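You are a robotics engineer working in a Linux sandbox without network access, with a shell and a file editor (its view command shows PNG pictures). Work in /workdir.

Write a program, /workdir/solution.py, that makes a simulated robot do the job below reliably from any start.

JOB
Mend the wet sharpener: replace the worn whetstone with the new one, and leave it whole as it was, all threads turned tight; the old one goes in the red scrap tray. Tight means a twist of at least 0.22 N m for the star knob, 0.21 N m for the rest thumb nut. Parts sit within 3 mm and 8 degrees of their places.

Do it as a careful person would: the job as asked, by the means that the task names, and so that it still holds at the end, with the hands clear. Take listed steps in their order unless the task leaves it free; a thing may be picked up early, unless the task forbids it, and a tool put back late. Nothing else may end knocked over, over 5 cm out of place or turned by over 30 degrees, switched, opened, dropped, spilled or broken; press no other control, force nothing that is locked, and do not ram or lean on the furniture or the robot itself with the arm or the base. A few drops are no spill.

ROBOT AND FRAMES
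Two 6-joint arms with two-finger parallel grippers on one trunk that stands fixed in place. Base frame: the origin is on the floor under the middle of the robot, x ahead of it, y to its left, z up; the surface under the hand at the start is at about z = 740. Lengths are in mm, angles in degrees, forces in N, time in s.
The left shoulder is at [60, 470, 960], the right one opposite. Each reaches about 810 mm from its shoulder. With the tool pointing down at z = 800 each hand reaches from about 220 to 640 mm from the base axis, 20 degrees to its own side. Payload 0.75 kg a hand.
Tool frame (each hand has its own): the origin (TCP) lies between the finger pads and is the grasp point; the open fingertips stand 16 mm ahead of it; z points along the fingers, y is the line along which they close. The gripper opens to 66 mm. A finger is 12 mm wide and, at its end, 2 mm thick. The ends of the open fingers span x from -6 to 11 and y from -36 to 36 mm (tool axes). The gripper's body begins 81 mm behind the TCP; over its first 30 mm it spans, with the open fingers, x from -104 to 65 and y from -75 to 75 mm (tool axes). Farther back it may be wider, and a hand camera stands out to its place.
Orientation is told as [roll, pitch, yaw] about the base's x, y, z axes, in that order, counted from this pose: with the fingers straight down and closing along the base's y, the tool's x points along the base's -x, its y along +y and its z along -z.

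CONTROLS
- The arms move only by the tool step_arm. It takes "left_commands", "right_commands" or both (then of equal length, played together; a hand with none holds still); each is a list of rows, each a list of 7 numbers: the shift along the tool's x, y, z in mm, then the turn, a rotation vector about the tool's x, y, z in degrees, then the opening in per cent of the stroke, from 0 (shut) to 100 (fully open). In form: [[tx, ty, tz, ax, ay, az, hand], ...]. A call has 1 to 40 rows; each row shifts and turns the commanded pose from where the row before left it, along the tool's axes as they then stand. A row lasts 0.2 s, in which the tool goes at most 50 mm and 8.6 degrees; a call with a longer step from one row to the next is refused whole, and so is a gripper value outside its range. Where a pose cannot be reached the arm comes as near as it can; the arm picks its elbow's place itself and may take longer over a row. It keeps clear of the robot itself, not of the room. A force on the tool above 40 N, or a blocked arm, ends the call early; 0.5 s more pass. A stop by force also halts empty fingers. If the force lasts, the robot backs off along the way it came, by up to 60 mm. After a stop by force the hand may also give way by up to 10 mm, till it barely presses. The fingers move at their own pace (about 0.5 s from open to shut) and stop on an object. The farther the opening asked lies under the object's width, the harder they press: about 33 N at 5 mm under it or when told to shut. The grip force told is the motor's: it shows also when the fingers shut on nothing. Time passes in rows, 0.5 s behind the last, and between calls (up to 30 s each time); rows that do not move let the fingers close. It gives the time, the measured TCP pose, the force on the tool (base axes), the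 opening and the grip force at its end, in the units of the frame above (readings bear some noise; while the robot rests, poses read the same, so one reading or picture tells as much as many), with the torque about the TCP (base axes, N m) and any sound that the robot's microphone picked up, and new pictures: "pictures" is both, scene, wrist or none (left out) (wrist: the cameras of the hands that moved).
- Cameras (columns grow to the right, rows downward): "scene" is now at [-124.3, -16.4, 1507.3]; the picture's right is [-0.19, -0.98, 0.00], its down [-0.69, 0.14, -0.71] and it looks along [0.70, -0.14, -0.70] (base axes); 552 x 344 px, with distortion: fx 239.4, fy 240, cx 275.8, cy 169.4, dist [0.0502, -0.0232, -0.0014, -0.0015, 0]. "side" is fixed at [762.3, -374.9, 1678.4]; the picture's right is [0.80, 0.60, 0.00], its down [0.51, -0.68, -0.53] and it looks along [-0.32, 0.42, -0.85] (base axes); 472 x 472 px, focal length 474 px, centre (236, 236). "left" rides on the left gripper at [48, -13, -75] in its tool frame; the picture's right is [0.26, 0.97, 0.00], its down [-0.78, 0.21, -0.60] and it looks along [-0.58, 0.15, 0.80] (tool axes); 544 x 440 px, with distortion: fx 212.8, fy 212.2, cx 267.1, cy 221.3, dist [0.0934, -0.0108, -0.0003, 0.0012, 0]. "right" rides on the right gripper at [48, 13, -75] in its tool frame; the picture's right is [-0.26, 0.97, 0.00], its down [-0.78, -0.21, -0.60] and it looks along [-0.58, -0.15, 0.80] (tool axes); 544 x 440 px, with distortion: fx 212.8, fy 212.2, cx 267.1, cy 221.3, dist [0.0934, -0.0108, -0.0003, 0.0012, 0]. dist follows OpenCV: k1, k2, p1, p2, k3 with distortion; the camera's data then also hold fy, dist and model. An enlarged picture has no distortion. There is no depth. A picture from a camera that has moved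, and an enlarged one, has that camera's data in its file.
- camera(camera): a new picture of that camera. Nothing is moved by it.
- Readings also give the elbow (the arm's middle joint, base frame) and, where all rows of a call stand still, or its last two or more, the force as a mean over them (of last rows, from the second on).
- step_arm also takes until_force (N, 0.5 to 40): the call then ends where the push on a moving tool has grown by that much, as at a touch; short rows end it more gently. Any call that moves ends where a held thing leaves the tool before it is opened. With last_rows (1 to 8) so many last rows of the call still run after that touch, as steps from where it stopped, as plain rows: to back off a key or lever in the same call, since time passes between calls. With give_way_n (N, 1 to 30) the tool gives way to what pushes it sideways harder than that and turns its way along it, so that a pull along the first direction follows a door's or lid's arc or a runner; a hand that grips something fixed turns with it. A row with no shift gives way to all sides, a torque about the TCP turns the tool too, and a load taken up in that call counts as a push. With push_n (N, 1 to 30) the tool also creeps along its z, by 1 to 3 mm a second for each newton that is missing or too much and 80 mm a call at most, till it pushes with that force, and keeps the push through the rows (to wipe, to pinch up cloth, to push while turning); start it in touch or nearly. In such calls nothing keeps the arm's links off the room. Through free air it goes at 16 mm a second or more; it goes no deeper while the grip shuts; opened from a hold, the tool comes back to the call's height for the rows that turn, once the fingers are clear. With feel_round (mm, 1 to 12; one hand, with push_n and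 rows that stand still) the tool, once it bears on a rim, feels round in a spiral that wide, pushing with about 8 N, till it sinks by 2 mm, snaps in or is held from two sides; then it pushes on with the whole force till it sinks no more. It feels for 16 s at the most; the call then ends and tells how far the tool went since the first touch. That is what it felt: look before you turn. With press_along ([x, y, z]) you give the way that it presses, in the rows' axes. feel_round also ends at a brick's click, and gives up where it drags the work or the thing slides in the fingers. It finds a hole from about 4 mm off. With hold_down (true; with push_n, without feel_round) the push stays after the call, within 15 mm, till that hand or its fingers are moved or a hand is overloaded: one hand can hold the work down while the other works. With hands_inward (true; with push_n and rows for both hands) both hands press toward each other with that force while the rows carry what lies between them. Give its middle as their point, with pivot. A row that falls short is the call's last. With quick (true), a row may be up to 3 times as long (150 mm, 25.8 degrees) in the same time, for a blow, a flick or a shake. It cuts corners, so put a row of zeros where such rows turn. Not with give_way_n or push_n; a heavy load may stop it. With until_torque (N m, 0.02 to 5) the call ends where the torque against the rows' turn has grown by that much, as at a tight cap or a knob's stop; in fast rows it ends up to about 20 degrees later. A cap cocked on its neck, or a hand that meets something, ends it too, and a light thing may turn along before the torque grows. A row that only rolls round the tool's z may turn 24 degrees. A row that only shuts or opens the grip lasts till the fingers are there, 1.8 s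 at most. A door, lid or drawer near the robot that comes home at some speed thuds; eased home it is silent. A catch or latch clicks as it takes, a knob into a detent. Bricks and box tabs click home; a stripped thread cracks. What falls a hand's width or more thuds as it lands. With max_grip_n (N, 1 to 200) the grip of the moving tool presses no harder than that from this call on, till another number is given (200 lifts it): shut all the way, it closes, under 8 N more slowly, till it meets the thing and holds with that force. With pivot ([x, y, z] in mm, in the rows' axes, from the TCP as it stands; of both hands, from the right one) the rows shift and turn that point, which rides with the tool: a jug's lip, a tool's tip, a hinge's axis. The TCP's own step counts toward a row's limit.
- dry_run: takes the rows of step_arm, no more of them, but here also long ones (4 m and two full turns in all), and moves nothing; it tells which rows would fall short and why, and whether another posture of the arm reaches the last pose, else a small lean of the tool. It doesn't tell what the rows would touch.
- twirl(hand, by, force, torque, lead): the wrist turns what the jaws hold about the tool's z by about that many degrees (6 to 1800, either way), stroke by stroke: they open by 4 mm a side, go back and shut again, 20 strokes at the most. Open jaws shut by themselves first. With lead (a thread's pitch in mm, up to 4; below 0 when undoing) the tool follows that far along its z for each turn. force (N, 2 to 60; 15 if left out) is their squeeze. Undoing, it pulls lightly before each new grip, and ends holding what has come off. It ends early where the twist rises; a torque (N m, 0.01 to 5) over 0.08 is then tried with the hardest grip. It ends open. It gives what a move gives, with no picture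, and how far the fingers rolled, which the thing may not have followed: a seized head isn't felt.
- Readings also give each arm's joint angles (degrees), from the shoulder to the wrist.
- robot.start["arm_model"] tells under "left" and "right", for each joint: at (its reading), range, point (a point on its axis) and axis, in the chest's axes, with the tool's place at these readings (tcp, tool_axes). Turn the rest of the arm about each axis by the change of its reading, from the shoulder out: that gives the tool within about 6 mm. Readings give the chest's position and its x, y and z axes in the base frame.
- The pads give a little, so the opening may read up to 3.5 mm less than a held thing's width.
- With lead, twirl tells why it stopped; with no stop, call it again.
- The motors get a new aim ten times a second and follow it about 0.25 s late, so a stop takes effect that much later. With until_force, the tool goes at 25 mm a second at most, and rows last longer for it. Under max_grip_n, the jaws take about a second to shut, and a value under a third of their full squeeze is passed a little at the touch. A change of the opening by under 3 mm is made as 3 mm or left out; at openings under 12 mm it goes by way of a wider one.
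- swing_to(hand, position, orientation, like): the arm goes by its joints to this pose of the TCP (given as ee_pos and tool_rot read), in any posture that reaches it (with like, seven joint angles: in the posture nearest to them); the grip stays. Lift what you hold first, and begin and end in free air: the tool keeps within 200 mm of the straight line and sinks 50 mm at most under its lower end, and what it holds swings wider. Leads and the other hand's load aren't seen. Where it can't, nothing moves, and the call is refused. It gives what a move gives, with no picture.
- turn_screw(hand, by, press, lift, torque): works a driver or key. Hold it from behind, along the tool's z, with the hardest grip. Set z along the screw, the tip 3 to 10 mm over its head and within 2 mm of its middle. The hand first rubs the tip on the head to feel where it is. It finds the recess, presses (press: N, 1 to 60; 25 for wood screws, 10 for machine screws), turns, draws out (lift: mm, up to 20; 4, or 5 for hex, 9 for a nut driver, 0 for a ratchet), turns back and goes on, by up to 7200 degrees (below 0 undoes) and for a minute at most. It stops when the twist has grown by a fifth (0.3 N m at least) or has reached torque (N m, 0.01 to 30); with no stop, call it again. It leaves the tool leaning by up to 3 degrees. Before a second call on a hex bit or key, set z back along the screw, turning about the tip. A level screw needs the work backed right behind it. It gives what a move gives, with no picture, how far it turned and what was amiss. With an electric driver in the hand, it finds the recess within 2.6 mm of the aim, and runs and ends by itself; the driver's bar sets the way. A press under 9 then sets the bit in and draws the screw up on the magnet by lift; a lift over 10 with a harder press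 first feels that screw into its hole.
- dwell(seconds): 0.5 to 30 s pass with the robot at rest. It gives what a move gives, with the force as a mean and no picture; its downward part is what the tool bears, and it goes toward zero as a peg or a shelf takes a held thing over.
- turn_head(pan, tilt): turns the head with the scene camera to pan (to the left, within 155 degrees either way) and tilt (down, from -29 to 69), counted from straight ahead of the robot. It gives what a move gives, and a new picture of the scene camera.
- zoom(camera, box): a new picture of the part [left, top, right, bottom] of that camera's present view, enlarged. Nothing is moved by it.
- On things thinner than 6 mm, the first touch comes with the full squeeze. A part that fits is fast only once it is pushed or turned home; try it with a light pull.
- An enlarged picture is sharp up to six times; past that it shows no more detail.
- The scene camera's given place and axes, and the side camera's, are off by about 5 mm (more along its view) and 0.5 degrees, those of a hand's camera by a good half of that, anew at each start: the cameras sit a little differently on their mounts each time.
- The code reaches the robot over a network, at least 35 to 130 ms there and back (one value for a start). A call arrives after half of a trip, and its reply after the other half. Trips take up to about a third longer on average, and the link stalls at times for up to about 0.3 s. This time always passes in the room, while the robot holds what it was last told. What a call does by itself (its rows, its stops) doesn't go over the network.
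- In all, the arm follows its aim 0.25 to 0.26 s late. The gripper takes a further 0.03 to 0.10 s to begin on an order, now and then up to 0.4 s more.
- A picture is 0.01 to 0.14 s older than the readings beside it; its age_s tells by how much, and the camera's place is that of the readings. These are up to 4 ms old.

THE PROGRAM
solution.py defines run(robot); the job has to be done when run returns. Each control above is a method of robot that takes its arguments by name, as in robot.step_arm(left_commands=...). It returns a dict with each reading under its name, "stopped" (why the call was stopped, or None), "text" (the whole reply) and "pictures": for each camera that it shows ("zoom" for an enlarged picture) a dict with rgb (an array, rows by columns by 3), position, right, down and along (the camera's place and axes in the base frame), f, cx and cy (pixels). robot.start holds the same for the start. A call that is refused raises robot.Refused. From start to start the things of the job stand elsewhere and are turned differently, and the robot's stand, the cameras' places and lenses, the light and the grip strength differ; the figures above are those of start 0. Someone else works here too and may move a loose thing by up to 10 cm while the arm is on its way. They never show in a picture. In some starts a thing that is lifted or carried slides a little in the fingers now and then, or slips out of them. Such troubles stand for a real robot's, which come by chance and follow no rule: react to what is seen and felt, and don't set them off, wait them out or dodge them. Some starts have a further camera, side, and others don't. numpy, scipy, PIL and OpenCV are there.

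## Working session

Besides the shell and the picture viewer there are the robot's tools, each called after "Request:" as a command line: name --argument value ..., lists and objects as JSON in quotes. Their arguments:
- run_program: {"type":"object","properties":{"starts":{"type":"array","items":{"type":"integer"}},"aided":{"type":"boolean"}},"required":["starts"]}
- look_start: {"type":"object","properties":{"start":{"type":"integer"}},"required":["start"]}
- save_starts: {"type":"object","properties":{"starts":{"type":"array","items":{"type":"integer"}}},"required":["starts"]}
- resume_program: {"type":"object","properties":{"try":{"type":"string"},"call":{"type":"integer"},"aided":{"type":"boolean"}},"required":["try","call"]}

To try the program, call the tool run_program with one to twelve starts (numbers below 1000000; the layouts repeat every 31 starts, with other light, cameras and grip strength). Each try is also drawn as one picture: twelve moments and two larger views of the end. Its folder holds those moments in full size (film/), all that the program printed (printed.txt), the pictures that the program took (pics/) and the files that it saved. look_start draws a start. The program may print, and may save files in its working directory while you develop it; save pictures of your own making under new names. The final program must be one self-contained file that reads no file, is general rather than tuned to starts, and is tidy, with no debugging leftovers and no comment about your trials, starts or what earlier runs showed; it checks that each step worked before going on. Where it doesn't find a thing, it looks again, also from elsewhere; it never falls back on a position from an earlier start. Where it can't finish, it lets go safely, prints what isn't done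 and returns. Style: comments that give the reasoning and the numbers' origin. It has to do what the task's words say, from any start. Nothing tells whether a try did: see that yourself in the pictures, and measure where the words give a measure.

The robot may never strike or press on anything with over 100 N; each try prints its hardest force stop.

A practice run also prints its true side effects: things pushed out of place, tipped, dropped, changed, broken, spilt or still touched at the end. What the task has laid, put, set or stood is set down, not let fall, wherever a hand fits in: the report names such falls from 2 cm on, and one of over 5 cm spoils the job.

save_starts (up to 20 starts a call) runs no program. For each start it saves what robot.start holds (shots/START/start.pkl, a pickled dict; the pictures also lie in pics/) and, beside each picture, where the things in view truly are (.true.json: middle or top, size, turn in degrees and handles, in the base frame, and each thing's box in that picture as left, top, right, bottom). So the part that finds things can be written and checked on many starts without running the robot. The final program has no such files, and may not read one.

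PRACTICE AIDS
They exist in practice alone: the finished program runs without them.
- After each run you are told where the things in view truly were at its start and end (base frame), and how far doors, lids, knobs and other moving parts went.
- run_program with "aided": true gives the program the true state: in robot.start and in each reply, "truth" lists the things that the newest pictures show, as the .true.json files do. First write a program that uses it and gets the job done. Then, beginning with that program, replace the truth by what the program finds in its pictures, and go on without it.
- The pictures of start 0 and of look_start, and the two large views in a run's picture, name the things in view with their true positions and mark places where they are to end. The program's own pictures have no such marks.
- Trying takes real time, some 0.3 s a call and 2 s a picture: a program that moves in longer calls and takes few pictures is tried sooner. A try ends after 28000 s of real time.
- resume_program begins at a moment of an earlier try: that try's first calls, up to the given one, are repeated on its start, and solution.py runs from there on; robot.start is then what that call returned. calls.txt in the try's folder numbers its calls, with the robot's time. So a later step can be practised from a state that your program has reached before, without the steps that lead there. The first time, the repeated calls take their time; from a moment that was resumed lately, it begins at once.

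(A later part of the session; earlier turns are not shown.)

```bash
cd /workdir; cat src/3_*.py src/4_*.py
```

```text
# --------------------------------------------------------------------------------------- vision

# move: the rigid correction of the bodies; share, count: the edge points that found an edge in
# the picture; covariance: of the correction.
Match = namedtuple("Match", "move share count covariance")
SWELL = 0.5


class View:
    """A picture with its camera. told is the camera's pose in the base frame as the robot gives
    it; pose is the best knowledge of it."""

    def __init__(self, picture):
        # The power lifts the shadows, in which the hand's own work mostly lies.
        rgb = (np.ascontiguousarray(picture["rgb"], np.float32) / 255) ** 0.7
        self.lab = cv2.cvtColor(cv2.GaussianBlur(rgb, (0, 0), 0.7), cv2.COLOR_RGB2Lab)
        self.size = np.array(rgb.shape[1::-1])
        self.focal = np.array([picture["f"], picture.get("fy", picture["f"])])
        self.centre = np.array([picture["cx"], picture["cy"]]) - 0.5    # counts from pixel middles
        self.distortion = picture.get("dist", np.zeros(5))
        u, _, v = np.linalg.svd(np.transpose([picture[k] for k in ("right", "down", "along")]))
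        self.pose = self.told = frame(u @ v, picture["position"])

    @property
    def eye(self):
        return self.pose[:3, 3]

    def pixel_size(self, point):
        return length(point - self.eye) / self.focal[0]

    def project(self, points):
        local = (points - self.eye) @ self.pose[:3, :3]
        depth = np.maximum(local[..., 2], 1e-3)
        x, y = local[..., 0] / depth, local[..., 1] / depth
        square = np.minimum(x * x + y * y, 4.0)     # the lens polynomial folds back farther out
        k1, k2, p1, p2, k3 = self.distortion
        radial = 1 + square * (k1 + square * (k2 + square * k3))
        u = x * radial + 2 * p1 * x * y + p2 * (square + 2 * x * x)
        v = y * radial + 2 * p2 * x * y + p1 * (square + 2 * y * y)
        return np.stack([u, v], -1) * self.focal + self.centre

    def shows(self, points):
        pixels = self.project(points)
        ahead = unit(points - self.eye) @ self.pose[:3, 2] > 0.45
        return ahead & ((pixels > 3) & (pixels < self.size - 4)).all(-1)

    def coloured(self, points, colour):
        """For each row of points, the share that shows the colour."""
        lab = sample(self.lab, self.project(points))
        return ((colour.low < lab) & (lab < colour.high)).all(-1).mean(-1)

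    def gradients(self, blur):
        """The colour step across and down the picture, scaled to the height of a sharp edge."""
        lab = cv2.GaussianBlur(self.lab, (0, 0), blur)
        return [cv2.Sobel(lab, -1, *order) / 8 * 2.5 * blur for order in ((1, 0), (0, 1))]


def hidden(eye, points, bodies, grow, short):
    """Which points lie behind the bodies, were these larger by grow. The last stretch (short) of
    each line of sight is left out, so that a thing doesn't hide what it merely touches."""
    sights = points - eye - short * unit(points - eye)
    result = np.zeros(len(points), bool)
    for body in bodies:
        local_eye, local_sights = apply(inverse(body.pose), eye), sights @ body.pose[:3, :3]
        for shape in body.shapes:
            result |= shape.hides(local_eye, local_sights, grow)
    return result


class Outline:
    """Points on the edges that the bodies show to a camera, some pixels (spacing) apart, each
    with its tone and with the outward normal of its edge in the picture. With others given, it
    holds only the points that are in the picture and not behind those."""

    def __init__(self, view, bodies, others=None, spacing=4.0):
        rows = [np.zeros((0, 12))]
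        for body in bodies:
            eye, R = apply(inverse(body.pose), view.eye), body.pose[:3, :3]
            for shape in body.shapes:
                step = spacing * view.pixel_size(apply(body.pose, shape.middle))
                rows += [np.hstack([apply(body.pose, e[:, :3]), e[:, 3:6] @ R.T, e[:, 6:9] @ R.T,
                                    e[:, 9:]]) for e in shape.edges(eye, step)]
        rows = np.vstack(rows)
        if others is not None:
            rows = rows[view.shows(rows[:, :3])]
            rows = rows[~hidden(view.eye, rows[:, :3], others, 0.7, 5)]
        rows = rows[~hidden(view.eye, rows[:, :3], bodies, -0.25, 0.3)]
        self.points, along, outward, self.tones = np.split(rows, 4, axis=1)
        self.pixels = view.project(self.points)
        self.tangents = unit(view.project(self.points + 0.1 * along) - self.pixels)
        normals = self.tangents[:, ::-1] * (1, -1)
        outward = view.project(self.points + 0.1 * outward) - self.pixels
        self.normals = normals * np.where((outward * normals).sum(1) < 0, -1, 1)[:, None]

    def contrast(self, steps):
        """How well the colour steps from outside to inside agree with the points' tones."""
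        toned = np.maximum((steps * self.tones).sum(-1), 0)
        return np.where(self.tones.any(1), toned, length(steps))

    def nearby_edges(self, view, reach):
        """The four strongest edges within reach (pixels) of each point: their distance along the
        normal, and a weight that is a half for a step of 6 in Lab. Steps under 2.5 are grain."""
        distances = np.arange(-reach - 2, reach + 2.1, 0.5)
        line = self.pixels + distances[:, None, None] * self.normals
        colours = np.mean([sample(view.lab, line + aside * self.tangents)
                           for aside in (-1.2, 0, 1.2)], 0)
        profile = self.contrast(colours[:-4] - colours[4:]).T
        before, middle, after = profile[:, :-2], profile[:, 1:-1], profile[:, 2:]
        height = np.where((middle > before) & (middle >= after) & (middle > 2.5), middle, 0)
        bend = np.minimum(before - 2 * middle + after, -1e-6)
        peak = np.where(height > 0, distances[3:-3] + 0.25 * (before - after) / bend, 0)
        best = np.argsort(-height, 1)[:, :4]
        peak, height = np.take_along_axis(peak, best, 1), np.take_along_axis(height, best, 1)
        return peak, height / (height + 6)

    def sway(self, view, pivot):
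        """How far each point moves along its normal per mm of shift and per degree of turn."""
        shifts = np.transpose([((view.project(self.points + 0.01 * axis) - self.pixels)
                                * self.normals).sum(1) / 0.01 for axis in np.eye(3)])
        return np.hstack([shifts, np.radians(np.cross(self.points - pivot, shifts))])

    def scores(self, view, gradients, placings):
        """For each placing of all the points: how well the picture's edges run through them."""
        right, below = (sample(g, view.project(placings), cv2.BORDER_CONSTANT) for g in gradients)
        across = -right * self.normals[:, :1] - below * self.normals[:, 1:]
        along = length(right * self.tangents[:, :1] + below * self.tangents[:, 1:])
        # An edge of any tone is met by chance more often, so it counts half.
        strength = self.contrast(across) * np.where(self.tones.any(1), 1, 0.5)
        strength = np.maximum(strength - along, 0)
        # Edges that run alike say the same, so each direction counts as much as any other.
        weights = 1 / (np.abs(self.normals @ self.normals.T) ** 16).sum(1)
        return strength / (strength + 8) @ weights / weights.sum()


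def sample(image, pixels, border=cv2.BORDER_REPLICATE):
    pixels = np.clip(pixels, -9, 9999).astype(np.float32)
    return cv2.remap(image, pixels[..., 0], pixels[..., 1], cv2.INTER_LINEAR, borderMode=border)


def match(view, bodies, others, pivot, covariance, reaches, move=np.eye(4)):
    """Move the bodies, as far as the covariance (of shift and turn about the pivot) makes likely,
    so that their outline lies on the picture's edges. Each point pulls toward the edges near it,
    ever more narrowly, so that shadows and strange edges lose their hold."""
    # Blur and glints make a thing look larger or smaller by half a pixel or so. This is a seventh
    # unknown, so that it isn't taken for distance.
    prior = np.linalg.inv(block_diag(covariance, SWELL ** 2))
    for reach in reaches:
        outline = Outline(view, [body.moved(move) for body in bodies], others)
        if len(outline.points) < 8:
            return Match(np.eye(4), 0, 0, covariance)
        distances, weights = outline.nearby_edges(view, reach)
        sway = np.column_stack([outline.sway(view, apply(move, pivot)), np.ones(len(weights))])
        change, pull_home = np.zeros(7), -prior[:, :6] @ offset(move, np.eye(4), pivot)
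        for width in np.geomspace(reach / 2, 0.7, 7):
            near = weights * np.exp(-0.5 * ((distances - (sway @ change)[:, None]) / width) ** 2)
            # 0.15 stands for "none of these edges"; neighbours err alike, so four count as one.
            near /= (near.sum(1, keepdims=True) + 0.15) * 4 * width ** 2
            information = sway.T * near.sum(1) @ sway + prior
            change = np.linalg.solve(information, sway.T @ (near * distances).sum(1) + pull_home)
        move = shifted(move, change[:6], apply(move, pivot))
    found = ((np.abs(distances - (sway @ change)[:, None]) < 1.2) & (weights > 0)).any(1)
    return Match(move, found.mean(), found.sum(), np.linalg.inv(information)[:6, :6])


def best_moves(view, bodies, others, moves, blur):
    """Of the given rigid moves, the eight that lay the bodies' outline best on the picture, best
    first. Moves that lay it within 7 pixels of a better one lead to the same match."""
    outline = Outline(view, bodies, others, spacing=6)
    if len(moves) == 1 or not len(outline.points):
        return [np.eye(4)]
    moves, best = np.array(moves), []
    placings = outline.points @ moves[:, :3, :3].transpose(0, 2, 1) + moves[:, None, :3, 3]
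    scores, pixels = outline.scores(view, view.gradients(blur), placings), view.project(placings)
    while len(best) < 8 and scores.max() >= 0:
        best.append(moves[scores.argmax()])
        scores[length(pixels - pixels[scores.argmax()]).max(1) < 7] = -1
    return best


def fit(view, body, others, moves, covariance, reaches=(6, 3)):
    """The body's pose and its match, starting from the best of the given moves. A later start
    has to end better than an earlier one by more points than chance would give it."""
    found = None
    for start in best_moves(view, [body], others, moves, 1.5):
        trial = match(view, [body], others, body.pose[:3, 3], covariance, reaches, start)
        if found is None or trial.count > found.count + 3:
            found = trial
    return found.move @ body.pose, found


def aim_camera(view, bodies, others, span, covariance):
    """Correct the view's pose by bodies whose places are known. The camera may be turned by up
    to span degrees from where it is believed to point."""
    if span:
        sweep = spaced(-span, span, span / 7)
        turns = lattice(sweep, sweep, sweep[3:-3:2]) @ view.pose[:3, :3].T
        moves = [shifted(np.eye(4), np.r_[ORIGIN, vector], view.eye) for vector in turns]
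        view.pose = inverse(best_moves(view, bodies, others, moves, 2.2)[0]) @ view.pose
    found = match(view, bodies, others, view.eye, covariance, (8, 4, 3) if span else (6, 3))
    view.pose = inverse(found.move) @ view.pose
    return found


def likely_poses(view, shapes, centre, span, turns, sift=lambda turned, places: places):
    """The best few poses for the shapes within span (in x and y) of the centre, best first. They
    lie as in one of the turns; sift tells at which of the places, and how high, they could."""
    pixel, gradients, found = view.pixel_size(centre), view.gradients(1.4), []
    # The outline changes with the line of sight, so the area is split in tiles of 60 pixels.
    tiles = np.ceil(np.multiply(span, (2, 2)) / (60 * pixel))
    half = span / tiles
    shifts = lattice(*(spaced(-h, h, 2.5 * pixel) for h in half), [0])
    for tile in lattice(*((2 * np.arange(n) + 1 - n) * h for n, h in zip(tiles, half)), [0]):
        here = []
        for turned in turns if view.shows(centre + tile + shifts).any() else ():
            places = sift(turned, centre + tile + shifts)
            if not len(places):
                continue
            middle = np.median(places, 0)
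            outline = Outline(view, [Body(shapes, at(*middle) @ turned)], spacing=5)
            scores = outline.scores(view, gradients, outline.points + (places - middle)[:, None])
            here.append((-scores.max(), at(*places[scores.argmax()]) @ turned))
        found += sorted(here, key=first)[:3]        # so that one busy spot doesn't crowd out all
    return [pose for _, pose in sorted(found, key=first)[:15]]
# ---------------------------------------------------------------------------------------- model
# The sizes are those of the sharpener, its parts and the gripper, as measured in pictures.

TABLE = -12                             # the board is 12 thick
BOARD_HEIGHT = 740 - TABLE              # over the floor; the table's height is given as 740
DECK = 75                               # the top of the green housing
MIDDLE = np.array([30.0, 0, DECK])      # of the housing; edges to match crowd round it
POSTS = ((-47, 95), (-47, -95))

SHARPENER = Body([
    Block((-120, 180), (-390, 390), (TABLE, 0), tone=DARK, show="top"),                 # board
    Block((-100, 150), (-120, 120), (4, DECK), soft=8, tone=GREEN, show="top side"),    # housing
    Round(80, (DECK, 91), bore=75.5, tone=BLACK_ON_GREEN, show="far side foot"),        # trough
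    Block((83, 145), (-31, 31), (DECK, 114.6), show="top side crease"),         # feeder's socket
    Round(22.5, (DECK, 91.4)),                                      # boss that centres the stone
    *(Round(11, (DECK, 113), post, tone=DARK, show="side") for post in POSTS),
    *(Round(4, (113, 136), post) for post in POSTS),                            # threaded studs
    *(Spot(2.75, 137, BRIGHT, post) for post in POSTS)])
SPINDLE_TOP = 134
SPINDLE = Body([Round(5, (91, SPINDLE_TOP - 1)), Spot(3, SPINDLE_TOP, BRIGHT)])
# The leaflet leans back behind the board; these steps enclose it.
LEAFLET = Body([Block((205 + 20 * k, 400), (-260, 260), (TABLE, 50 + 48 * k)) for k in range(5)])

TIPS = 16.2                             # how far the fingertips stand ahead of the TCP
PADS = np.array([2, 0, TIPS - 5])       # the middle of the pads' last 10 mm


def finger_pair(gap, corners):
    """Both fingers' corners in the tool's frame, from one finger's with y counted from its pad."""
    return [(np.array(corners) + (0, gap / 2, 0)) * (1, sign, 1) for sign in (-1, 1)]


def finger_ends(gap):
    """The fingers' last 47 mm, with the three edges of each that the hand's camera sees sharply."""
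    corners = [(7.9, -0.2, 15.2), (-1.5, -0.2, 15.2), (-18, 4.3, -31.7), (7.9, 2.85, 15.2),
               (13.7, 14.7, -12.9), (-1.5, 2.85, 15.2), (21.3, 4.3, -31.7), (17.6, 22.6, -31.7),
               (-18, 22.6, -31.7)]
    return Body([Hull(c, (c[0:2], c[1:3], c[3:5])) for c in finger_pair(gap, corners)])


# Sections through a finger, from its tip to the gripper's body: z, and the ranges of x and y.
FINGER = ((TIPS, (-2, 8), (0, 3)), (-32, (-19, 22), (4.7, 23)), (-50, (-25, 27), (6.5, 28)),
          (-81, (-25, 27), (9.5, 32)))
FINGER_SECTIONS = np.array([lattice(np.linspace(*x, 6), y, [z]) for z, x, y in FINGER])
# The gripper's body as the robot's description gives it, then the camera's mount and the wrist.
GRIPPER = np.vstack([lattice(spaced(-104, 65, 13), spaced(-75, 75, 13), [-81]),
                     lattice((-104, 70), spaced(-75, 75, 13), (-96, -111, -130, -150)),
                     lattice((-55, 0, 55), (-55, 0, 55), (-180, -210, -240))])


def fingers(gap):
    return Body([Hull(c) for c in finger_pair(gap, FINGER_SECTIONS.reshape(-1, 3))])


def hand_points(gap):
    """Points all over the hand, in the tool's frame."""
    edges = np.linspace(FINGER_SECTIONS[:-1], FINGER_SECTIONS[1:], 7).reshape(-1, 3)
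    return np.vstack([GRIPPER, *finger_pair(gap, edges)])


def grips(tips, pitches, yaws=(0,), asides=(0,)):
    """Tool poses in a part's frame, with the fingertips that high over the part's base and the
    gap's middle that far aside from its axis. Pitch gives a hand more reach."""
    return [at(yaw=yaw) @ down((0, aside, tips + 5), 0, pitch) @ frame(place=-PADS)
            for yaw in yaws for pitch in pitches for aside in asides]


def turning_grips(tips, flipped_tips):
    """Grips for a toppled part. The gripper's body clears the board while the hand leans by up to
    50 degrees to its camera's side, or 40 to the other: one grip gives a quarter turn."""
    return (grips(tips, (-90, -50, -40, 40, 50, 90), (0, 180))
            + grips(flipped_tips, (-140, -130, 130, 140, 180), (0, 180)))


ON_ITS_SIDE, UPSIDE_DOWN = -90 * EY, 180 * EY

# A range in Lab, wide enough for shade and the cameras' casts, and the least share of a part that
# shows it. Brass mirrors much of what is round it.
Colour = namedtuple("Colour", "low high share")
BLACKISH = Colour((0, -8, -12), (56, 8, 10), 0.8)
GREY_OR_BLUE = Colour((12, -10, -60), (101, 14, 14), 0.4)
YELLOWISH = Colour((10, -16, 14), (101, 14, 90), 0.25)
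REDDISH = Colour((20, 7, 8), (101, 70, 60), 0.35)


class Part(Body):
    """A loose thing; its frame lies in the middle of its base.

    period: the turn after which it looks the same, 0 if it is round
    seat: its pose on the whole sharpener
    entry: how far over the seat its base is clear of the spindle, studs or socket
    width, opening: the gap of the fingers when they hold it, and when they come down round it
    stand: where it is best laid aside, on the left; mirrored for the right hand
    tight: the twist that the job asks for its thread
    falls: the turns by which it may come to lie leaning or toppled after a fall
    turning: its grips for when it has toppled
    """

    def __init__(self, name, shapes, colour, period=0, seat=None, entry=0, grips=(), width=0,
                 opening=0, weight=0, stand=None, tight=None, falls=(), turning=()):
        super().__init__(shapes, seat)
        self.name, self.colour, self.period = name, colour, period
        self.seat, self.entry = seat, entry
        self.grips, self.width, self.opening, self.weight = grips, width, opening, weight
        self.stand, self.tight, self.turning = stand, tight, turning
        self.spins = [at(yaw=yaw) for yaw in range(0, 360, period or 15)]
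        self.height = max(shape.top for shape in shapes)
        self.middle = self.height / 2 * EZ
        ground = lattice(*2 * [spaced(-111, 111, 2)], [0])
        self.points = np.vstack([ground[shape.covers(ground)] + z * EZ
                                 for shape in shapes for z in (shape.bottom, shape.top)])
        self.radius = length(self.points[:, :2]).max()
        inner = np.vstack([ground[shape.covers(ground)] + (shape.bottom + shape.top) / 2 * EZ
                           for shape in shapes])
        self.core = inner[np.random.default_rng(0).choice(len(inner), 30, replace=False)]
        self.lies = [self.lying(turn(fall)) for fall in (ORIGIN, *falls)]
        self.untouched, self.threaded = seat is not None, tight is not None

    def lying(self, R):
        """The pose in which the part, so turned, lies on level ground round the origin."""
        return frame(R, (*-(R @ self.middle)[:2], -(self.points @ R[2]).min()))

    def lie_at(self, pose):
        """The way of lying, and the spin about the part's axis, that come nearest to the pose."""
        return max(product(self.lies, self.spins), key=lambda pair: pose[2, :3] @ np.dot(*pair)[2, :3])

    def levelled(self, pose):
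        """The pose, turned exactly into the nearest way of lying."""
        lie = np.dot(*self.lie_at(pose))
        return upright(pose @ inverse(lie)) @ lie

    def next_lie(self, lie):
        """A quarter turn nearer to upright."""
        return self.lying(turn(ON_ITS_SIDE)) if lie[2, 2] < -0.5 else np.eye(4)

    def lowest(self, pose):
        return pose[2, 3] + (self.points @ pose[2, :3]).min()

    def guided(self, pose):
        """How far the part has to rise from that pose to be clear of its spindle or socket."""
        if self.seat is None or length((pose - self.seat)[:2, 3]) > 15:
            return 0
        return max(0, self.entry + self.seat[2, 3] - self.lowest(pose))


def make_feeder():
    shapes = [Block((-25, 25), (-25, 25), (0, 64.2), soft=4, show="top side"),
              Round(16.5, (64.2, 72.3), tone=BLUE, show="far side foot"),
              Block((-62, -22), (-2.8, 2.8), (22, 27.6), soft=2.7, tone=BLUE, show="top foot"),
              Block((-69, -60), (-3, 3), (12, 26))]
    # The fingertips stay above the spout, so the feeder can be taken by either pair of faces.
    faces = (0, 90, 180, 270)
    return Part("drip feeder", shapes, GREY_OR_BLUE, 360, at(114, 0, 103), entry=11.6, width=48.9, opening=64,
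                grips=grips(39, range(-40, 41, 8), faces), weight=1.6, stand=(-92, 360),
                falls=[90 * axis for axis in (EX, -EX, EY)],
                turning=grips(39, (-90, -50, -40, 40, 50, 90), faces))


def make_nut(side, post):
    shapes = [Round(13.6, (5.3, 16), tone=BRASS, show="far side foot"),
              Round(13, (15, 16), bore=4.2, show="bore"),       # anything may show through the bore
              Round(7, (0, 5.3), bore=4.8, show="base floor side")]
    return Part(side + " thumb nut", shapes, YELLOWISH, 0, at(*post, 121), entry=16, width=27.5, opening=44,
                grips=grips(5, spaced(-12, 12, 6)), weight=0.5, stand=(-92, 272), tight=0.21,
                falls=[ON_ITS_SIDE, UPSIDE_DOWN], turning=turning_grips(5.5, 0.5))


def make_rest():
    shapes = [Block((-12.7, 12.7), (-109.6, 109.6), (0, 8), tone=BRIGHT, show="top foot"),
              Block((-3, 3), (-60, 60), (8, 19.5), show="top crease"),
              *(Spot(4.7, 8, DARK, (0, y)) for _, y in POSTS)]
    # Held a little off its middle, the rib's near end shows in the hand's camera.
    ribs = [grip @ at(x=9) for grip in grips(9.5, (0,), (90, 270))]
    return Part("tool rest", shapes, GREY_OR_BLUE, 360, at(-47, 0, 113), entry=24, width=5.4, opening=20,
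                grips=ribs, weight=1.6, stand=(-44, 275), falls=[10 * EX, -10 * EX, 22 * EX, -22 * EX])


def make_knob():
    shapes = [Star(16.3, 1.87, (9.75, 21), ANY), Round(9, (0, 9.75), show="base side")]
    # One pad lies on a lobe, the other across the hollow opposite. On its hub and two lobes it
    # leans by 45 degrees, and against other things by any angle.
    return Part("star knob", shapes, BLACKISH, 72, at(0, 0, 119, -18), entry=15, width=32.4, opening=52,
                grips=grips(6, spaced(-12, 12, 6), (90, 270)), weight=0.3, stand=(100, 80),
                tight=0.22, falls=[-angle * EY for angle in (22, 45, 90, 135, 180)], turning=turning_grips(6.5, 5.5))


def make_flange():
    shapes = [Round(28.8, (0, 4), tone=BRIGHT, show="far foot"),
              Round(12.7, (4, 14), bore=6.05, show="top bore")]
    return Part("stone flange", shapes, GREY_OR_BLUE, 0, at(0, 0, 105), entry=29, width=25.1, opening=42,
                grips=grips(5.5, spaced(-14, 14, 7)), weight=0.7, stand=(-94, 186), falls=[18 * EY])


def make_stone(name, shapes, colour):
    # A stone is wider than the gripper and is taken by its wall. The hand leans so that the inner
    # finger passes beside the spindle; at more than 32 degrees the stone would droop.
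    return Part(name, shapes, colour, 0, at(0, 0, 85), entry=6.4, width=39.5, opening=47,
                grips=grips(9.5, (24, 32), asides=(-45, 45)), weight=4.5, stand=(-45, 200),
                falls=[12 * EY, 26 * EY])


def make_worn_stone():
    grooves = map(Spot, (35.4, 38.5, 42, 47.9, 53, 56.9), 6 * [20], 3 * (BRIGHT, DARK))
    shapes = [Round(64.7, (0, 20), bore=25, show="top"), *grooves]
    return make_stone("worn stone", shapes, GREY_OR_BLUE)


def make_new_stone():
    shapes = [Round(64.7, (0, 20), bore=25, tone=ORANGE, show="top side foot bore floor")]
    stone = make_stone("new stone", shapes, REDDISH)
    stone.pose, stone.untouched = None, False
    return stone


BATTENS = Round(78, (0, 12))            # encloses the two on which the new stone waits
TRAY_FLOOR = 4


def make_tray():
    shapes = [Block((-93, 93), (-93, 93), (0, TRAY_FLOOR)),
              Block((-93, 93), (-93, 93), (0, 22), 3.7, 6, RED, "top")]
    return Part("scrap tray", shapes, REDDISH, 90)
```

```bash
cd /workdir; cat src/5_*.py src/6_*.py
```

```text
# ----------------------------------------------------------------------------------------- arms

class Linkage:
    """An arm's geometry in the base frame; the sizes are those of robot.start["arm_model"].
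    With all six joints at zero the arm stands straight up."""

    LINKS = np.array([ORIGIN, (59.55, 0, 300), 300 * EZ, ORIGIN, ORIGIN, 199.74 * EZ])
    UPPER_ARM, FOREARM, HAND = length(LINKS[[1, 2, 5]])
    CRANK = np.degrees(np.arctan2(LINKS[1, 0], LINKS[1, 2]))
    LOW, HIGH = np.array([(-175, -104, 2, -175, -105, -175), (175, 70, 178, 175, 126, 175)])

    def __init__(self, sign, chest):
        self.sign, self.shoulder = sign, np.add(chest, (60, 470 * sign, 0))
        self.axes = np.array([-sign * EZ, EY, EY, -sign * EZ, EY, -sign * EZ])
        # Here, ahead of its shoulder, the hand neither hides the board nor hinders the other.
        self.idle = self.joints(down(self.shoulder + (200, 70 * sign, 80)))

    def frames(self, q):
        T = frame(place=self.shoulder)
        for angle, axis, link in zip(q, self.axes, self.LINKS):
            yield T
            R = turn(angle * axis)
            T = T @ frame(R, R @ link)
        yield T

    def pose(self, q):
        return list(self.frames(q))[-1]

    def slope(self, q, point=ORIGIN):
        """The shift of a point of the tool, and its turn, per degree of each joint."""
        *joints, tool = self.frames(q)
        axes = np.array([T[:3, :3] @ axis for T, axis in zip(joints, self.axes)])
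        arms = apply(tool, point) - np.array(joints)[:, :3, 3]
        return np.hstack([np.radians(np.cross(axes, arms)), axes]).T

    def levers(self, q, point=ORIGIN):
        """The lever (m) with which a weight at that point bears on each joint."""
        return -np.degrees(self.slope(q, point)[2]) / 1000

    def wrist(self, tool):
        """The wrist's middle as seen from the shoulder."""
        return tool[:3, 3] - self.HAND * tool[:3, 2] - self.shoulder

    def joints(self, tool):
        """The joint angles for a pose, with the elbow up."""
        wrist, a, b = self.wrist(tool), self.UPPER_ARM, self.FOREARM
        bend = np.arccos(np.clip((wrist @ wrist - a * a - b * b) / (2 * a * b), -1, 1))
        lift = (np.arctan2(wrist[2], length(wrist[:2]))
                + np.arctan2(b * np.sin(bend), a + b * np.cos(bend)))
        shoulder, elbow = 90 - np.degrees(lift) - self.CRANK, np.degrees(bend) + self.CRANK
        R = (turn(heading(wrist) * EZ) @ turn((shoulder + elbow) * EY)).T @ tool[:3, :3]
        return np.array([-self.sign * heading(wrist), shoulder, elbow, -self.sign * heading(R[:, 2]),
                         np.degrees(np.arccos(np.clip(R[2, 2], -1, 1))),
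                         -self.sign * heading((-R[2, 0], R[2, 1]))])


class Drive:
    """Moves an arm's joints to given angles.

    A soft joint with friction stays put while its command lies within some play of it, and is
    dragged along beyond that. So a command runs ahead of its joint by the play, and above it by
    the droop under the arm's weight and the load. What this leaves over is learnt as it goes.
    """

    # In degrees, and degrees per m of lever; from how the readings follow small steps.
    PLAY = np.array([0.28, 0.16, 0.28, 0.16, 0.13, 0.27])
    PLAY_PER_LEVER = np.array([0, 1.1, 0.46, 0, 0, 0])
    DROOP_PER_LEVER = np.array([0, 2.7, 0.48, 5.2, 3.6, 0])
    STIFFNESS = np.array([3, 3, 2.8, 1, 1.5, 0.5])      # N m per degree
    JITTER = 0.5        # each new command lands about this far (mm) from where it is sent
    STROKE = 66

    def __init__(self, robot, side):
        self.robot, self.side = robot, side
        self.arm = Linkage(1 if side == "left" else -1, robot.start["chest position"])
        self.opening, self.weight, self.load_point = self.STROKE, 0, ORIGIN
        self.bias, self.extra_play = np.zeros(6), np.zeros(6)
        self.read(robot.start)
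        self.restart()

    def read(self, reply):
        self.reply, self.gap = reply, reply[self.side + "_finger_gap"]
        roll, pitch, yaw = reply[self.side + "_tool_rot"]
        tool = frame(turn(yaw * EZ) @ turn(pitch * EY) @ turn(roll * EX) @ DOWN,
                     reply[self.side + "_ee_pos"])
        # Joints and pose are both rounded to 0.1; each is the sharper in other directions.
        q = np.delete(reply[self.side + "_joint angles"], 2)
        self.q, _ = kalman(q, np.eye(6), self.arm.slope(q), offset(tool, self.arm.pose(q)),
                           variances(3 * [2], 3 * [1]))
        self.twist = tool[:3, 2] @ reply[self.side + "_ft_torque"]

    def restart(self):
        """At the start and after a stop the command is not told; it must be about the one that
        keeps the arm where it is. Its error is a rigid move about where it stands now."""
        self.command = self.aim(self.q, 0)
        self.anchor = self.command[:3, 3]
        self.doubt = variances(3 * [3], 3 * [0.4], 6 * [0.12], 6 * [0.07])

    def play(self, q):
        return self.PLAY + self.PLAY_PER_LEVER * np.abs(self.arm.levers(q)) + self.extra_play

    def aim(self, q, way):
        """The command that leaves the joints at q when they come this way (1, -1, or 0: idle)."""
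        droop = (self.DROOP_PER_LEVER * self.arm.levers(q)
                 + self.weight * self.arm.levers(q, self.load_point) / self.STIFFNESS)
        return self.arm.pose(q - droop - self.bias + way * self.play(q))

    def row(self, shift=ORIGIN, spin=ORIGIN):
        self.command = self.command @ frame(turn(spin), shift)
        return [*map(float, shift), *map(float, spin), 100 * self.opening / self.STROKE]

    def rows_to(self, aim):
        """Rows to that command, within a row's limits of 50 mm and 8.6 degrees."""
        count = int((length(offset(aim, self.command).reshape(2, 3)) / (49, 8.5)).max()) + 1
        for left in range(count, 0, -1):
            step = inverse(self.command) @ aim
            yield self.row(step[:3, 3] / left, turn_vector(step[:3, :3]) / left)

    def run(self, rows, **options):
        """Play the rows. Returns why the robot stopped early, if it did."""
        for k in range(0, len(rows), 40):
            self.read(self.robot.step_arm(**{self.side + "_commands": rows[k:k + 40]}, **options))
            stopped = self.reply["stopped"] or "out of reach" in self.reply["text"] and "out of reach"
            if stopped:
                self.restart()
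                return stopped

    def follow(self, path, free=True, **options):
        """Go through the joint angles of the path, about a row each. Only a move through free
        air tells anything about the arm itself."""
        start, q, way, rows = self.q, self.q, np.zeros(6), []
        for goal in path:
            moving = np.abs(goal - q) > 0.04        # less is lost in the readings' rounding
            q, way = np.where(moving, goal, q), np.where(moving, np.sign(goal - q), way)
            rows += self.rows_to(self.aim(q, way))
        stopped = self.run(rows, **options)
        if stopped:
            raise Trouble(stopped)
        if free:
            self.learn(q, way, np.abs(q - start))

    def learn(self, expected, way, distance):
        """Share the joints' miss out among the command's error, their bias and their play."""
        miss, slipped = self.q - expected, (way == 0) & (np.abs(self.q - expected) > 0.12)
        way = np.where(slipped, np.sign(miss), way)
        miss += slipped * way * self.play(expected)
        rigid = np.eye(6)
        rigid[:3, 3:] = np.radians(np.cross(np.eye(3), self.command[:3, 3] - self.anchor)).T
        gearing = np.linalg.pinv(self.arm.slope(expected), 1e-4)
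        slope = np.hstack([gearing @ rigid, np.eye(6), -np.diag(way)])
        # The straighter the arm, the farther its joints turn for the command's jitter.
        scatter = np.hypot(0.1, self.JITTER * length(gearing[:, :3]))
        # The bias wanders with the posture, and a miss far beyond the usual means it has jumped.
        jump = np.maximum(np.abs(miss) - 3 * scatter, 0)
        self.doubt += variances(np.zeros(6), 0.02 + 0.004 * np.minimum(distance, 25) + jump / 2,
                                6 * [0.01])
        noise = variances(np.where(way == 0, 99, scatter))
        change, self.doubt = kalman(np.zeros(18), self.doubt, slope, miss, noise)
        self.command = shifted(self.command, change[:6], self.anchor)
        # Larger misses than these come from touching something, not from the joints.
        self.bias = np.clip(self.bias + change[6:12], -1.5, 1.5)
        self.extra_play = np.clip(self.extra_play + change[12:], -0.12, 0.4)

    def relax(self, **options):
        """Put the commands in the middle of the play, where the joints hold best."""
        self.follow([self.q], free=False, **options)

    def picture(self):
        self.relax(pictures="wrist")
        return self.reply["pictures"][self.side]

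    def bear(self, weight, point=ORIGIN):
        self.weight, self.load_point = weight, point
        self.relax()

    def set_jaws(self, opening):
        self.opening = opening
        self.run([self.row()])

    def roll(self, angle, step=24, **options):
        """Turn the last joint alone, clockwise as seen from behind the tool."""
        count = int(np.ceil(abs(angle) / step))
        return self.run([self.row(spin=angle / count * EZ) for _ in range(count)], **options)


class Hand:
    """An arm that moves in the sharpener's frame, calibrated by its own camera.

    The calibration has 18 numbers: the errors of the six joint readings, of the camera's mount
    (shift and turn) and of the sharpener's place before the robot (shift and turn).
    """

    REACH = 593         # from shoulder to wrist; at 606 the arm is straight and cannot steer
    EASY = 575          # farther out, each row's jitter lets the hand bob by several mm

    def __init__(self, robot, side, bench):
        self.drive, self.bench = Drive(robot, side), bench
        self.arm = self.drive.arm
        self.mount = inverse(self.arm.pose(self.drive.q)) @ View(robot.start["pictures"][side]).told
        self.errors = np.zeros(18)
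        self.doubt = variances(3 * [1], 3 * [2], 3 * [3], 3 * [0.5], 3 * [10], 0.2, 0.2, 1)
        self.knows_fingers = self.calibrated = False
        # The part in the hand, and its pose in the tool's frame: as gripped, and as last seen.
        self.held = self.gripped = self.inhand = None

    # ---- where the hand is

    def base(self, errors):
        return shifted(self.bench.robot_base, errors[12:], ORIGIN)

    def pose_at(self, q, errors):
        return self.base(errors) @ self.arm.pose(q + errors[:6])

    def eye(self, errors):
        return shifted(self.mount, errors[6:12], self.mount[:3, 3])

    def camera(self, errors):
        return self.pose_at(self.drive.q, errors) @ self.eye(errors)

    @property
    def tool(self):
        return self.pose_at(self.drive.q, self.errors)

    @property
    def point(self):
        """The point of the tool that has to be exact: a held part's base, else the pads."""
        return self.inhand[:3, 3] if self.held else PADS

    def joints(self, tool):
        q = self.arm.joints(inverse(self.base(self.errors)) @ tool) - self.errors[:6]
        return (q + 180) % 360 - 180

    def wrist(self, tool):
        return self.arm.wrist(inverse(self.base(self.errors)) @ tool)

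    def within_reach(self, tool):
        """The pose, leaned toward the shoulder by as much as the arm needs to get there. Each
        degree gives 3.5 mm. Threads bear about 3 degrees, so from 2 on the arm stretches too."""
        axis = self.bench.robot_base[:3, :3] @ unit(np.cross(self.wrist(tool), EZ))
        pivot = apply(tool, self.point)
        reach = self.REACH + np.clip(0.7 * (length(self.wrist(tool)) - self.REACH - 7), 0, 7)
        for _ in range(60):
            excess = length(self.wrist(tool)) - reach
            if excess < 0.05:
                break
            tool = shifted(tool, np.r_[ORIGIN, axis * min(excess / 3.5, 3)], pivot)
        return tool

    def strain(self, tool, part, rise, reliefs):
        """How awkward it is to hold the part with the tool there and to lift it by rise; infinite
        if that is out of reach, or if the hand would come too near to something."""
        slack = 3 if self.held else 0       # a grip never comes out quite as it was planned
        stretch = length(self.wrist(up(tool, rise)))
        # A lean makes up for 12 mm of reach; near the base's axis the wrist would meet the trunk.
        if stretch > self.REACH + 12 + slack or length((self.wrist(tool) + self.arm.shoulder)[:2]) < 250:
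            return np.inf
        tool = self.within_reach(tool) if stretch > self.REACH else tool
        q, points = self.joints(tool), apply(up(tool, slack), hand_points(part.opening))
        tight, roomy = (relief.clearance(points) < 0 for relief in reliefs)
        if tight or np.minimum(q - self.arm.LOW, self.arm.HIGH - q).min() < 8 - slack:
            return np.inf
        # The camera looks along the tool's -x, and had best face the sharpener.
        averted = 1 + unit(tool[:2, 0]) @ unit((MIDDLE - tool[:3, 3])[:2])
        cramped = max(0, 260 - length(self.wrist(tool)[:2])) / 15
        # A finger in a stone's bore cannot keep far from the spindle, but should miss it.
        grazing = 8 - length(points[points[:, 2] < SPINDLE_TOP + slack, :2]).min(initial=8)
        return (tilt(tool) / 10 + 1.2 * averted + 3 * roomy + cramped + abs(q[5]) / 200
                + max(0, stretch - 550) / 20 + max(0, stretch - self.REACH) + grazing / 3)

    # ---- looking

    def riders(self):
        """The fingers and what they hold."""
        held = [Body(self.held.shapes, self.inhand)] if self.held else []
        return [body.moved(self.tool) for body in [fingers(self.drive.gap), *held]]

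    def learn(self, predict, seen, noise):
        """Correct the calibration by a pose that was seen; predict gives it for any errors."""
        before = self.errors
        for _ in range(2):
            expected = predict(self.errors)
            slope = np.transpose([offset(predict(self.errors + 0.01 * e), expected) / 0.01
                                  for e in np.eye(18)])
            self.errors, doubt = kalman(before, self.doubt, slope, offset(seen, expected)
                                        + slope @ (self.errors - before), noise)
        self.doubt = doubt

    def see_fingers(self, view):
        """The fingertips fix the camera's place on the gripper."""
        view.pose = self.eye(self.errors)
        shifts = [frame(place=p) for p in lattice(*3 * [spaced(-9, 9, 1.5)])]
        pose, found = fit(view, finger_ends(self.drive.gap), [], shifts,
                          variances(3 * [3], 3 * [0.02]))
        if found.share > 0.7:
            def pads(camera):
                return frame(place=apply(inverse(camera), PADS))
            self.learn(lambda errors: pads(self.eye(errors)), pads(inverse(pose) @ view.pose),
                       variances(0.2, 0.2, 0.3, 3 * [1]))
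            self.knows_fingers = True

    def look(self):
        """Take a picture, and calibrate the hand by what it shows of the sharpener."""
        view = View(self.drive.picture())
        if not self.knows_fingers and not self.held:
            self.see_fingers(view)
        # The errors change a little with the posture.
        self.doubt += variances(6 * [0.03], np.zeros(6), 3 * [0.2], ORIGIN)
        view.pose = self.camera(self.errors)
        landmarks = self.bench.landmarks()
        others = self.riders() + [p for p in self.bench.lying(self.held) if p not in landmarks]
        if self.calibrated:
            found = aim_camera(view, landmarks, others, 0, variances(3 * [3], 3 * [1]))
        else:
            found = aim_camera(view, landmarks, others, 7, variances(3 * [8], 3 * [2]))
        if found.share > 0.55 and found.count > 60:
            self.learn(self.camera, view.pose, found.covariance + variances(3 * [0.15], 3 * [0.04]))
            self.calibrated = True
        view.pose = self.camera(self.errors)
        return view

    def see_held(self, view):
        """Find how the part sits in the fingers. One picture tells its distance badly, so it is
        taken to be where it was gripped, unless it has clearly slid down or swivelled."""
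        if not self.holds():
            raise Trouble(f"the {self.held.name} has slipped out of the fingers")
        tool, axes = self.tool, np.kron(np.eye(2), self.tool[:3, :3])
        body = Body(self.held.shapes, tool @ self.gripped)
        firm = axes @ variances(0.7, 0.4, 0.7, 0.7, 1, 2 if self.held.tight else 1) @ axes.T

        def trial(changes, covariance):
            moves = [shifted(np.eye(4), change, apply(tool, PADS)) for change in changes]
            return fit(view, body, self.riders()[:1], moves, covariance)

        pose, found = trial(lattice([0], [0], spaced(-9, 1.5, 1.5), [0], [0], [0]),
                            firm + variances(0, 0, 4, ORIGIN))
        if found.share < 0.55:
            changes = lattice(spaced(-6, 6, 1.5), [0], spaced(-3, 9, 1.5), [0],
                              spaced(-12, 12, 4), [0])
            other, loose = trial(changes @ axes.T, axes @ variances(4, 1, 5, 2, 8, 3) @ axes.T)
            if loose.share > 0.75:
                pose, found = other, loose
        if found.share < 0.45:      # it may not stand out against a shadow
            return
        if (length(offset(pose, body.pose).reshape(2, 3)) > (3, 4)).any():
            self.gripped = inverse(tool) @ pose
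        else:
            pose, _ = trial([np.zeros(6)], firm)
        self.inhand = inverse(tool) @ pose

    # ---- moving

    def straight(self, start, goal, step):
        """Joint angles along a straight line, eased at both ends; step is the top speed per row."""
        change, pivot = offset(goal, start, self.point), apply(start, self.point)
        count = max(length(change[:3]) / step, length(change[3:]) / 6)
        return [self.joints(self.within_reach(shifted(start, share * change, pivot)))
                for share in eased(count)]

    def move(self, goal, step=12, free=True):
        self.drive.follow(self.straight(self.tool, goal, step), free)

    def miss(self, goal):
        return offset(self.within_reach(goal), self.tool, self.point)

    def settle(self, goal, tolerance):
        """Go to a pose in free air, and correct till the point is that near to its place."""
        far = 0
        for _ in range(8):
            miss = self.miss(goal)
            # Height and lean matter less, and a stretched arm cannot keep them any better.
            if length(miss[:2]) < tolerance and abs(miss[2]) < 2.2 and length(miss[3:]) < 1.2:
                return
            far = far + 1 if length(miss[:3]) > 5 else 0
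            if far > 4:
                raise Trouble("something holds the hand back")
            self.move(goal, step=6)

    def slide(self, line, start, end, step):
        """Take the tool from one height over a pose to another, where something may guide or
        stop its load. Tells whether it kept up; 3.5 mm of lag press with about 10 N."""
        for goal in (up(line, height) for height in spaced(start, end, step)[1:]):
            for _ in range(3):      # jitter alone can leave it behind, but not time after time
                self.move(goal, step=3, free=False)
                if np.sign(end - start) * self.miss(goal)[2] < 3.5:
                    break
            else:
                return False
        return True

    def travel(self, goal):
        """Go up, across and straight down to the goal, as low as clears everything."""
        start, relief = self.tool, self.bench.relief(self.held, 14, [SPINDLE])
        points = hand_points(self.drive.gap if self.held else Drive.STROKE)
        if self.held:
            points = np.vstack([points, apply(self.inhand, self.held.points)])
        for level in np.arange(min(start[2, 3], goal[2, 3]), 400, 10):
            here, there = (up(T, max(0, level - T[2, 3])) for T in (start, goal))
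            a, b = (self.joints(self.within_reach(T)) for T in (here, there))
            count = max(length(there[:3, 3] - here[:3, 3]) / 40, np.abs(b - a)[3:].max() / 8)
            across = [a + share * (b - a) for share in eased(count)]
            if all(relief.clearance(apply(self.pose_at(q, self.errors), points)) > 12
                   for q in across):
                self.drive.follow(self.straight(start, here, 25) + across)
                if there[2, 3] > goal[2, 3]:
                    self.move(goal, step=20)
                return
        raise GiveUp("there is no free way for the hand")

    def withdraw(self):
        self.travel(self.pose_at(self.arm.idle, self.errors))

    # ---- holding

    def shut_on(self, part):
        self.drive.set_jaws(0)
        if abs(self.drive.gap - part.width) > 3.5:
            self.drive.set_jaws(part.opening)
            raise Trouble(f"the fingers missed the {part.name}")

    def take(self, part, grip):
        self.shut_on(part)
        self.gripped = self.inhand = inverse(self.tool) @ part.pose
        self.gripped[1, 3] = inverse(grip)[1, 3]        # the pads have centred it
        self.held, part.untouched = part, False
        self.drive.bear(part.weight, apply(self.inhand, part.middle))

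    def holds(self):
        return self.held and abs(self.drive.gap - self.held.width) < 5

    def let_go(self):
        """Leave the weight to what is under the part, so that the arm doesn't spring, and open."""
        part, self.held = self.held, None
        part.pose = self.tool @ self.inhand
        self.drive.bear(0)
        self.drive.set_jaws(part.opening)
```

```bash
cd /workdir; cat src/7_*.py
```

```text
# ------------------------------------------------------------------------------------ the bench

MOVED = 110         # someone may move a loose thing by up to 10 cm


def merit(fitted):
    """The points of a fit that found an edge, less a part of those that did not."""
    _, found = fitted
    return found.count * found.share


def distinct(fits):
    """The poses of the fits that match best, one for each place."""
    poses = []
    for pose, found in sorted(fits, key=lambda fitted: -fitted[1].share):
        if found.share > 0.5 and found.count > 13 and all(
                length((pose - other)[:2, 3]) > 25 for other in poses):
            poses.append(pose)
    return poses


class Bench:
    """What is known of the sharpener and the loose things round it."""

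    def __init__(self, robot):
        self.robot = robot
        # The base frame's pose: level, and as the head's camera with its mounting error has it.
        self.robot_base = self.head_base = None
        self.scene = None
        self.feeder, self.rest = make_feeder(), make_rest()
        self.nuts = [make_nut("left", POSTS[0]), make_nut("right", POSTS[1])]
        self.knob, self.flange = make_knob(), make_flange()
        self.worn, self.new, self.tray = make_worn_stone(), make_new_stone(), make_tray()
        self.in_the_way = [self.feeder, *self.nuts, self.rest, self.knob, self.flange]
        self.parts = [*self.in_the_way, self.worn, self.new, self.tray]
        self.fixtures = [SHARPENER, LEAFLET]

    def lying(self, but):
        return [part for part in self.parts if part is not but and part.pose is not None]

    def landmarks(self):
        return [SHARPENER, SPINDLE, *(part for part in self.parts if part.untouched)]

    def relief(self, but, margin, more=()):
        return Relief([*self.fixtures, *more, *self.lying(but)], margin)

    def free_poses(self, part, spots, turns, margin=4, reserved=()):
        """Spot by spot, the poses in which the part would lie clear of all else, on the board or
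        the housing."""
        ground, margins = self.relief(part, 0), self.relief(part, margin, reserved)
        for (x, y, _), level in zip(spots, ground.under(spots)):
            for pose in (at(x, y, level) @ turned for turned in turns if level in (0, DECK)):
                points = apply(pose, part.points)
                if margins.under(points).max() <= level and (ground.under(points) == level).mean() > 0.8:
                    yield pose

    def stands(self, part, sign):
        """Free places for the part, each with a price for its distance from the part's usual
        stand on that side."""
        usual = np.array([*part.stand, 0]) * (1, sign, 1)
        ways = lattice(spaced(-240, 240, 4), spaced(-200, 200, 8), [0])
        turns = [at(yaw=yaw) for yaw in range(0, 360 if part.period == 360 else 1, 90)]
        # The stands of the larger parts that are still to come off are kept free.
        reserved = [Body(other.shapes, at(other.stand[0], sign * other.stand[1]))
                    for other in (self.rest, self.flange) if other.untouched and other is not part]
        poses = self.free_poses(part, usual + ways[np.argsort(length(ways))], turns, 4, reserved)
        return [(length(pose[:2, 3] - usual[:2]) / 3, pose @ spin)
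                for pose in islice(poses, 250) for spin in part.spins]

    def stands_free(self, part):
        """Whether the part stands upright where it is in nothing's way."""
        spot, yaw = part.pose[:3, 3], heading(part.pose[:, 0])
        return any(length(offset(pose, part.pose)) < 5
                   for pose in self.free_poses(part, spot[None], [at(yaw=yaw)], 0))

    # ---- finding things

    def find_sharpener(self):
        """Fix the sharpener's frame by the head's camera. The robot faces the table, so the
        search covers what the arms can reach, with the board at about the height of the table."""
        for pan, tilt_down in ((0, 50), (20, 45), (-20, 55)):
            view = View(self.robot.turn_head(pan=pan, tilt=tilt_down)["pictures"]["scene"])
            guesses = likely_poses(view, SHARPENER.shapes, np.array([430, 0, BOARD_HEIGHT]),
                                   (180, 330), [at(yaw=yaw) for yaw in range(-24, 25, 6)])
            pose, found = max((fit(view, Body(SHARPENER.shapes, guess), [], [np.eye(4)],
                                   variances(10, 10, 5, 0.4, 0.4, 3)) for guess in guesses),
                              key=lambda result: result[1].count)
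            if found.share < 0.4:
                continue
            self.scene, self.head_base = view, inverse(pose)
            view.pose = self.head_base @ view.told
            close = self.overview(MIDDLE, (200, 420))
            found = aim_camera(close, self.landmarks(), [], 1, variances(3 * [5], 3 * [0.4]))
            if found.share > 0.45:
                self.head_base = close.pose @ inverse(close.told)
                self.robot_base = inverse(upright(inverse(self.head_base)))
                return
        raise GiveUp("the sharpener is not to be seen")

    def overview(self, centre, span):
        """An enlarged picture from the head, of the table within span of the centre."""
        corners = self.scene.project(centre * (1, 1, 0) + lattice(*zip(-np.array(span), span), (0, 90)))
        box = np.clip([corners.min(0), corners.max(0)], 0, self.scene.size).astype(int)
        view = View(self.robot.zoom(camera="scene", box=box.ravel().tolist())["pictures"]["zoom"])
        view.pose = self.head_base @ view.told
        return view

    def fit_near(self, view, part, believed, riders):
        """The part's pose and its match, within some millimetres of the believed pose."""
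        yaws = ((-8, 0, 8) if toppled(believed) else spaced(-36, 36, 9) if part.period == 72
                else (-4, 0, 4) if part.period else (0,))

        def trial(pose, spread, lean):
            shifts = (spaced(-2 * s, 2 * s, 1.5) if s > 1 else [0] for s in spread)
            moves = [shifted(np.eye(4), np.array([*shift, 0, 0, yaw]), pose[:3, 3])
                     for *shift, yaw in lattice(*shifts, yaws)]
            return fit(view, Body(part.shapes, pose), self.cover(part, riders), moves,
                       variances(spread, lean, lean, max(yaws) + 0.1))

        # One picture tells a small thing's distance badly. So it is taken to be centred on its
        # spindle or stud, or to lie on what is under it, unless that fits clearly worse.
        pose = part.levelled(believed)
        if part.guided(pose):
            pose[:2, 3], spread = part.seat[:2, 3], (0.5, 0.5, 3)
        else:
            ground = np.median(self.relief(part, 0).under(apply(pose, part.points)))
            pose, spread = up(pose, ground - part.lowest(pose)), (3, 3, 0.8)
        pose, found = trial(pose, spread, 1)
        if found.share < 0.75:
            other, loose = trial(believed, (3, 3, 2), 3)
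            if loose.share > found.share + 0.2:
                return other, loose
        return pose, found

    def locate(self, view, part, riders=()):
        pose, found = self.fit_near(view, part, part.pose, riders)
        return self.has_colour(view, part, pose, riders) and self.accept(part, pose, found, 0.5)

    def has_colour(self, view, part, pose, riders):
        """Edges alone can be had by chance, as among the worn stone's grooves."""
        points = apply(pose, part.core)
        points = points[view.shows(points) & ~hidden(view.eye, points, self.cover(part, riders), 1, 5)]
        return len(points) > 2 and view.coloured(points[None], part.colour)[0] >= part.colour.share

    def candidates(self, view, part, centre, span, riders=(), raised=0):
        """Fits of the part within span of the centre, best first. Once it has been handled, it
        may lie in any way on whatever is there, or be on its seat."""
        relief, others = self.relief(part, 0), self.cover(part, riders)
        feet = part.points[::len(part.points) // 100 + 1]

        def sift(turned, places):
            points = apply(turned, feet)
            ground = relief.under((places[:, None] + points).reshape(-1, 3))
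            places[:, 2] = (ground.reshape(len(places), -1) - points[:, 2]).max(1) + raised
            # It cannot hang on a post or an edge with nothing under its middle.
            borne = places[:, 2] - relief.under(places) < raised + 3 + part.radius / 4
            share = view.coloured(places[:, None] + apply(turned, part.core), part.colour)
            return places[borne & (share > 0.7 * part.colour.share)]

        step = np.clip(np.degrees(4 * view.pixel_size(centre) / part.radius), 4, 15)
        fits = []
        for lie in part.lies:
            # From afar, a lean hardly shows.
            if tilt(lie) > 1 and (part.pose is None or max(span) > 50 and tilt(lie) < 25):
                continue
            turns = [at(yaw=yaw) @ lie for yaw in self.yaws(part, lie, step)]
            covariance = variances(6, 6, 3, 5, 5, 5 if len(turns) > 1 else 0.1)
            fits += [fit(view, Body(part.shapes, guess), others, [np.eye(4)], covariance, (9, 5, 3))
                     for guess in likely_poses(view, part.shapes, centre, span, turns, sift)]
        if part.seat is not None and (abs(part.seat[:2, 3] - centre[:2]) < span).all():
            fits.append(self.fit_near(view, part, up(part.seat, 3), riders))
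        for twin in (nut for nut in self.nuts if part in self.nuts and nut is not part):
            fits = [one for one in fits if length((one[0] - twin.pose)[:2, 3]) > twin.radius]
        fits = [one for one in fits if self.has_colour(view, part, one[0], riders)]
        return sorted(fits, key=merit, reverse=True)

    def yaws(self, part, lie, step):
        """The ways that the part may point when it lies like that."""
        if part is self.rest:       # both ends look alike; it is taken to have turned least
            return heading(part.pose[:, 0]) + np.arange(-90, 90, step)
        period = part.period if tilt(lie) < 1 else 360
        return np.arange(0, period or 1, step if part.period else 15)

    def board_candidates(self, part, raised=0):
        """As candidates, from the head: on each half of the board and the table round it."""
        fits = [one for centre in np.array([(20.0, 220, 0), (20, -220, 0)]) for one in
                self.candidates(self.overview(centre, (210, 260)), part, centre, (180, 230), (), raised)]
        return sorted(fits, key=merit, reverse=True)

    def choose(self, part, fits, share=0.55, count=14):
        return bool(fits) and self.accept(part, *fits[0], share, count)

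    def any_moved(self, view, place, held, riders):
        """Whether the tray or the waiting stone, if near the place, is found to have been moved."""
        for thing in (self.tray, self.new):
            centre = thing.pose[:3, 3]
            near = length(centre - place[:3, 3]) < thing.radius + held.radius + MOVED
            if near and thing is not held and not self.locate(view, thing, riders):
                # It may just be out of sight, so only a clear match counts.
                self.choose(thing, self.candidates(view, thing, centre, 2 * [MOVED], riders), 0.7, 50)
            if length(thing.pose[:3, 3] - centre) > 8:
                return True
        return False

    def cover(self, part, riders):
        return [*riders, SHARPENER, SPINDLE, *self.lying(part)]

    @staticmethod
    def accept(part, pose, found, share, count=14):
        if found.share < share or found.count < count:
            return False
        # A slight tilt is the match's error: the part stands on something level.
        level = part.levelled(pose)
        part.pose = pose if length(offset(pose, level)[3:]) > 3 else level
        return True

    def search_board(self, part, raised=0):
        if not self.choose(part, self.board_candidates(part, raised)):
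            raise Trouble(f"the {part.name} is not to be seen")

    def find_new_stone(self):
        self.search_board(self.new, BATTENS.top)
        self.fixtures.append(Body([BATTENS], at(*self.new.pose[:2, 3])))
```

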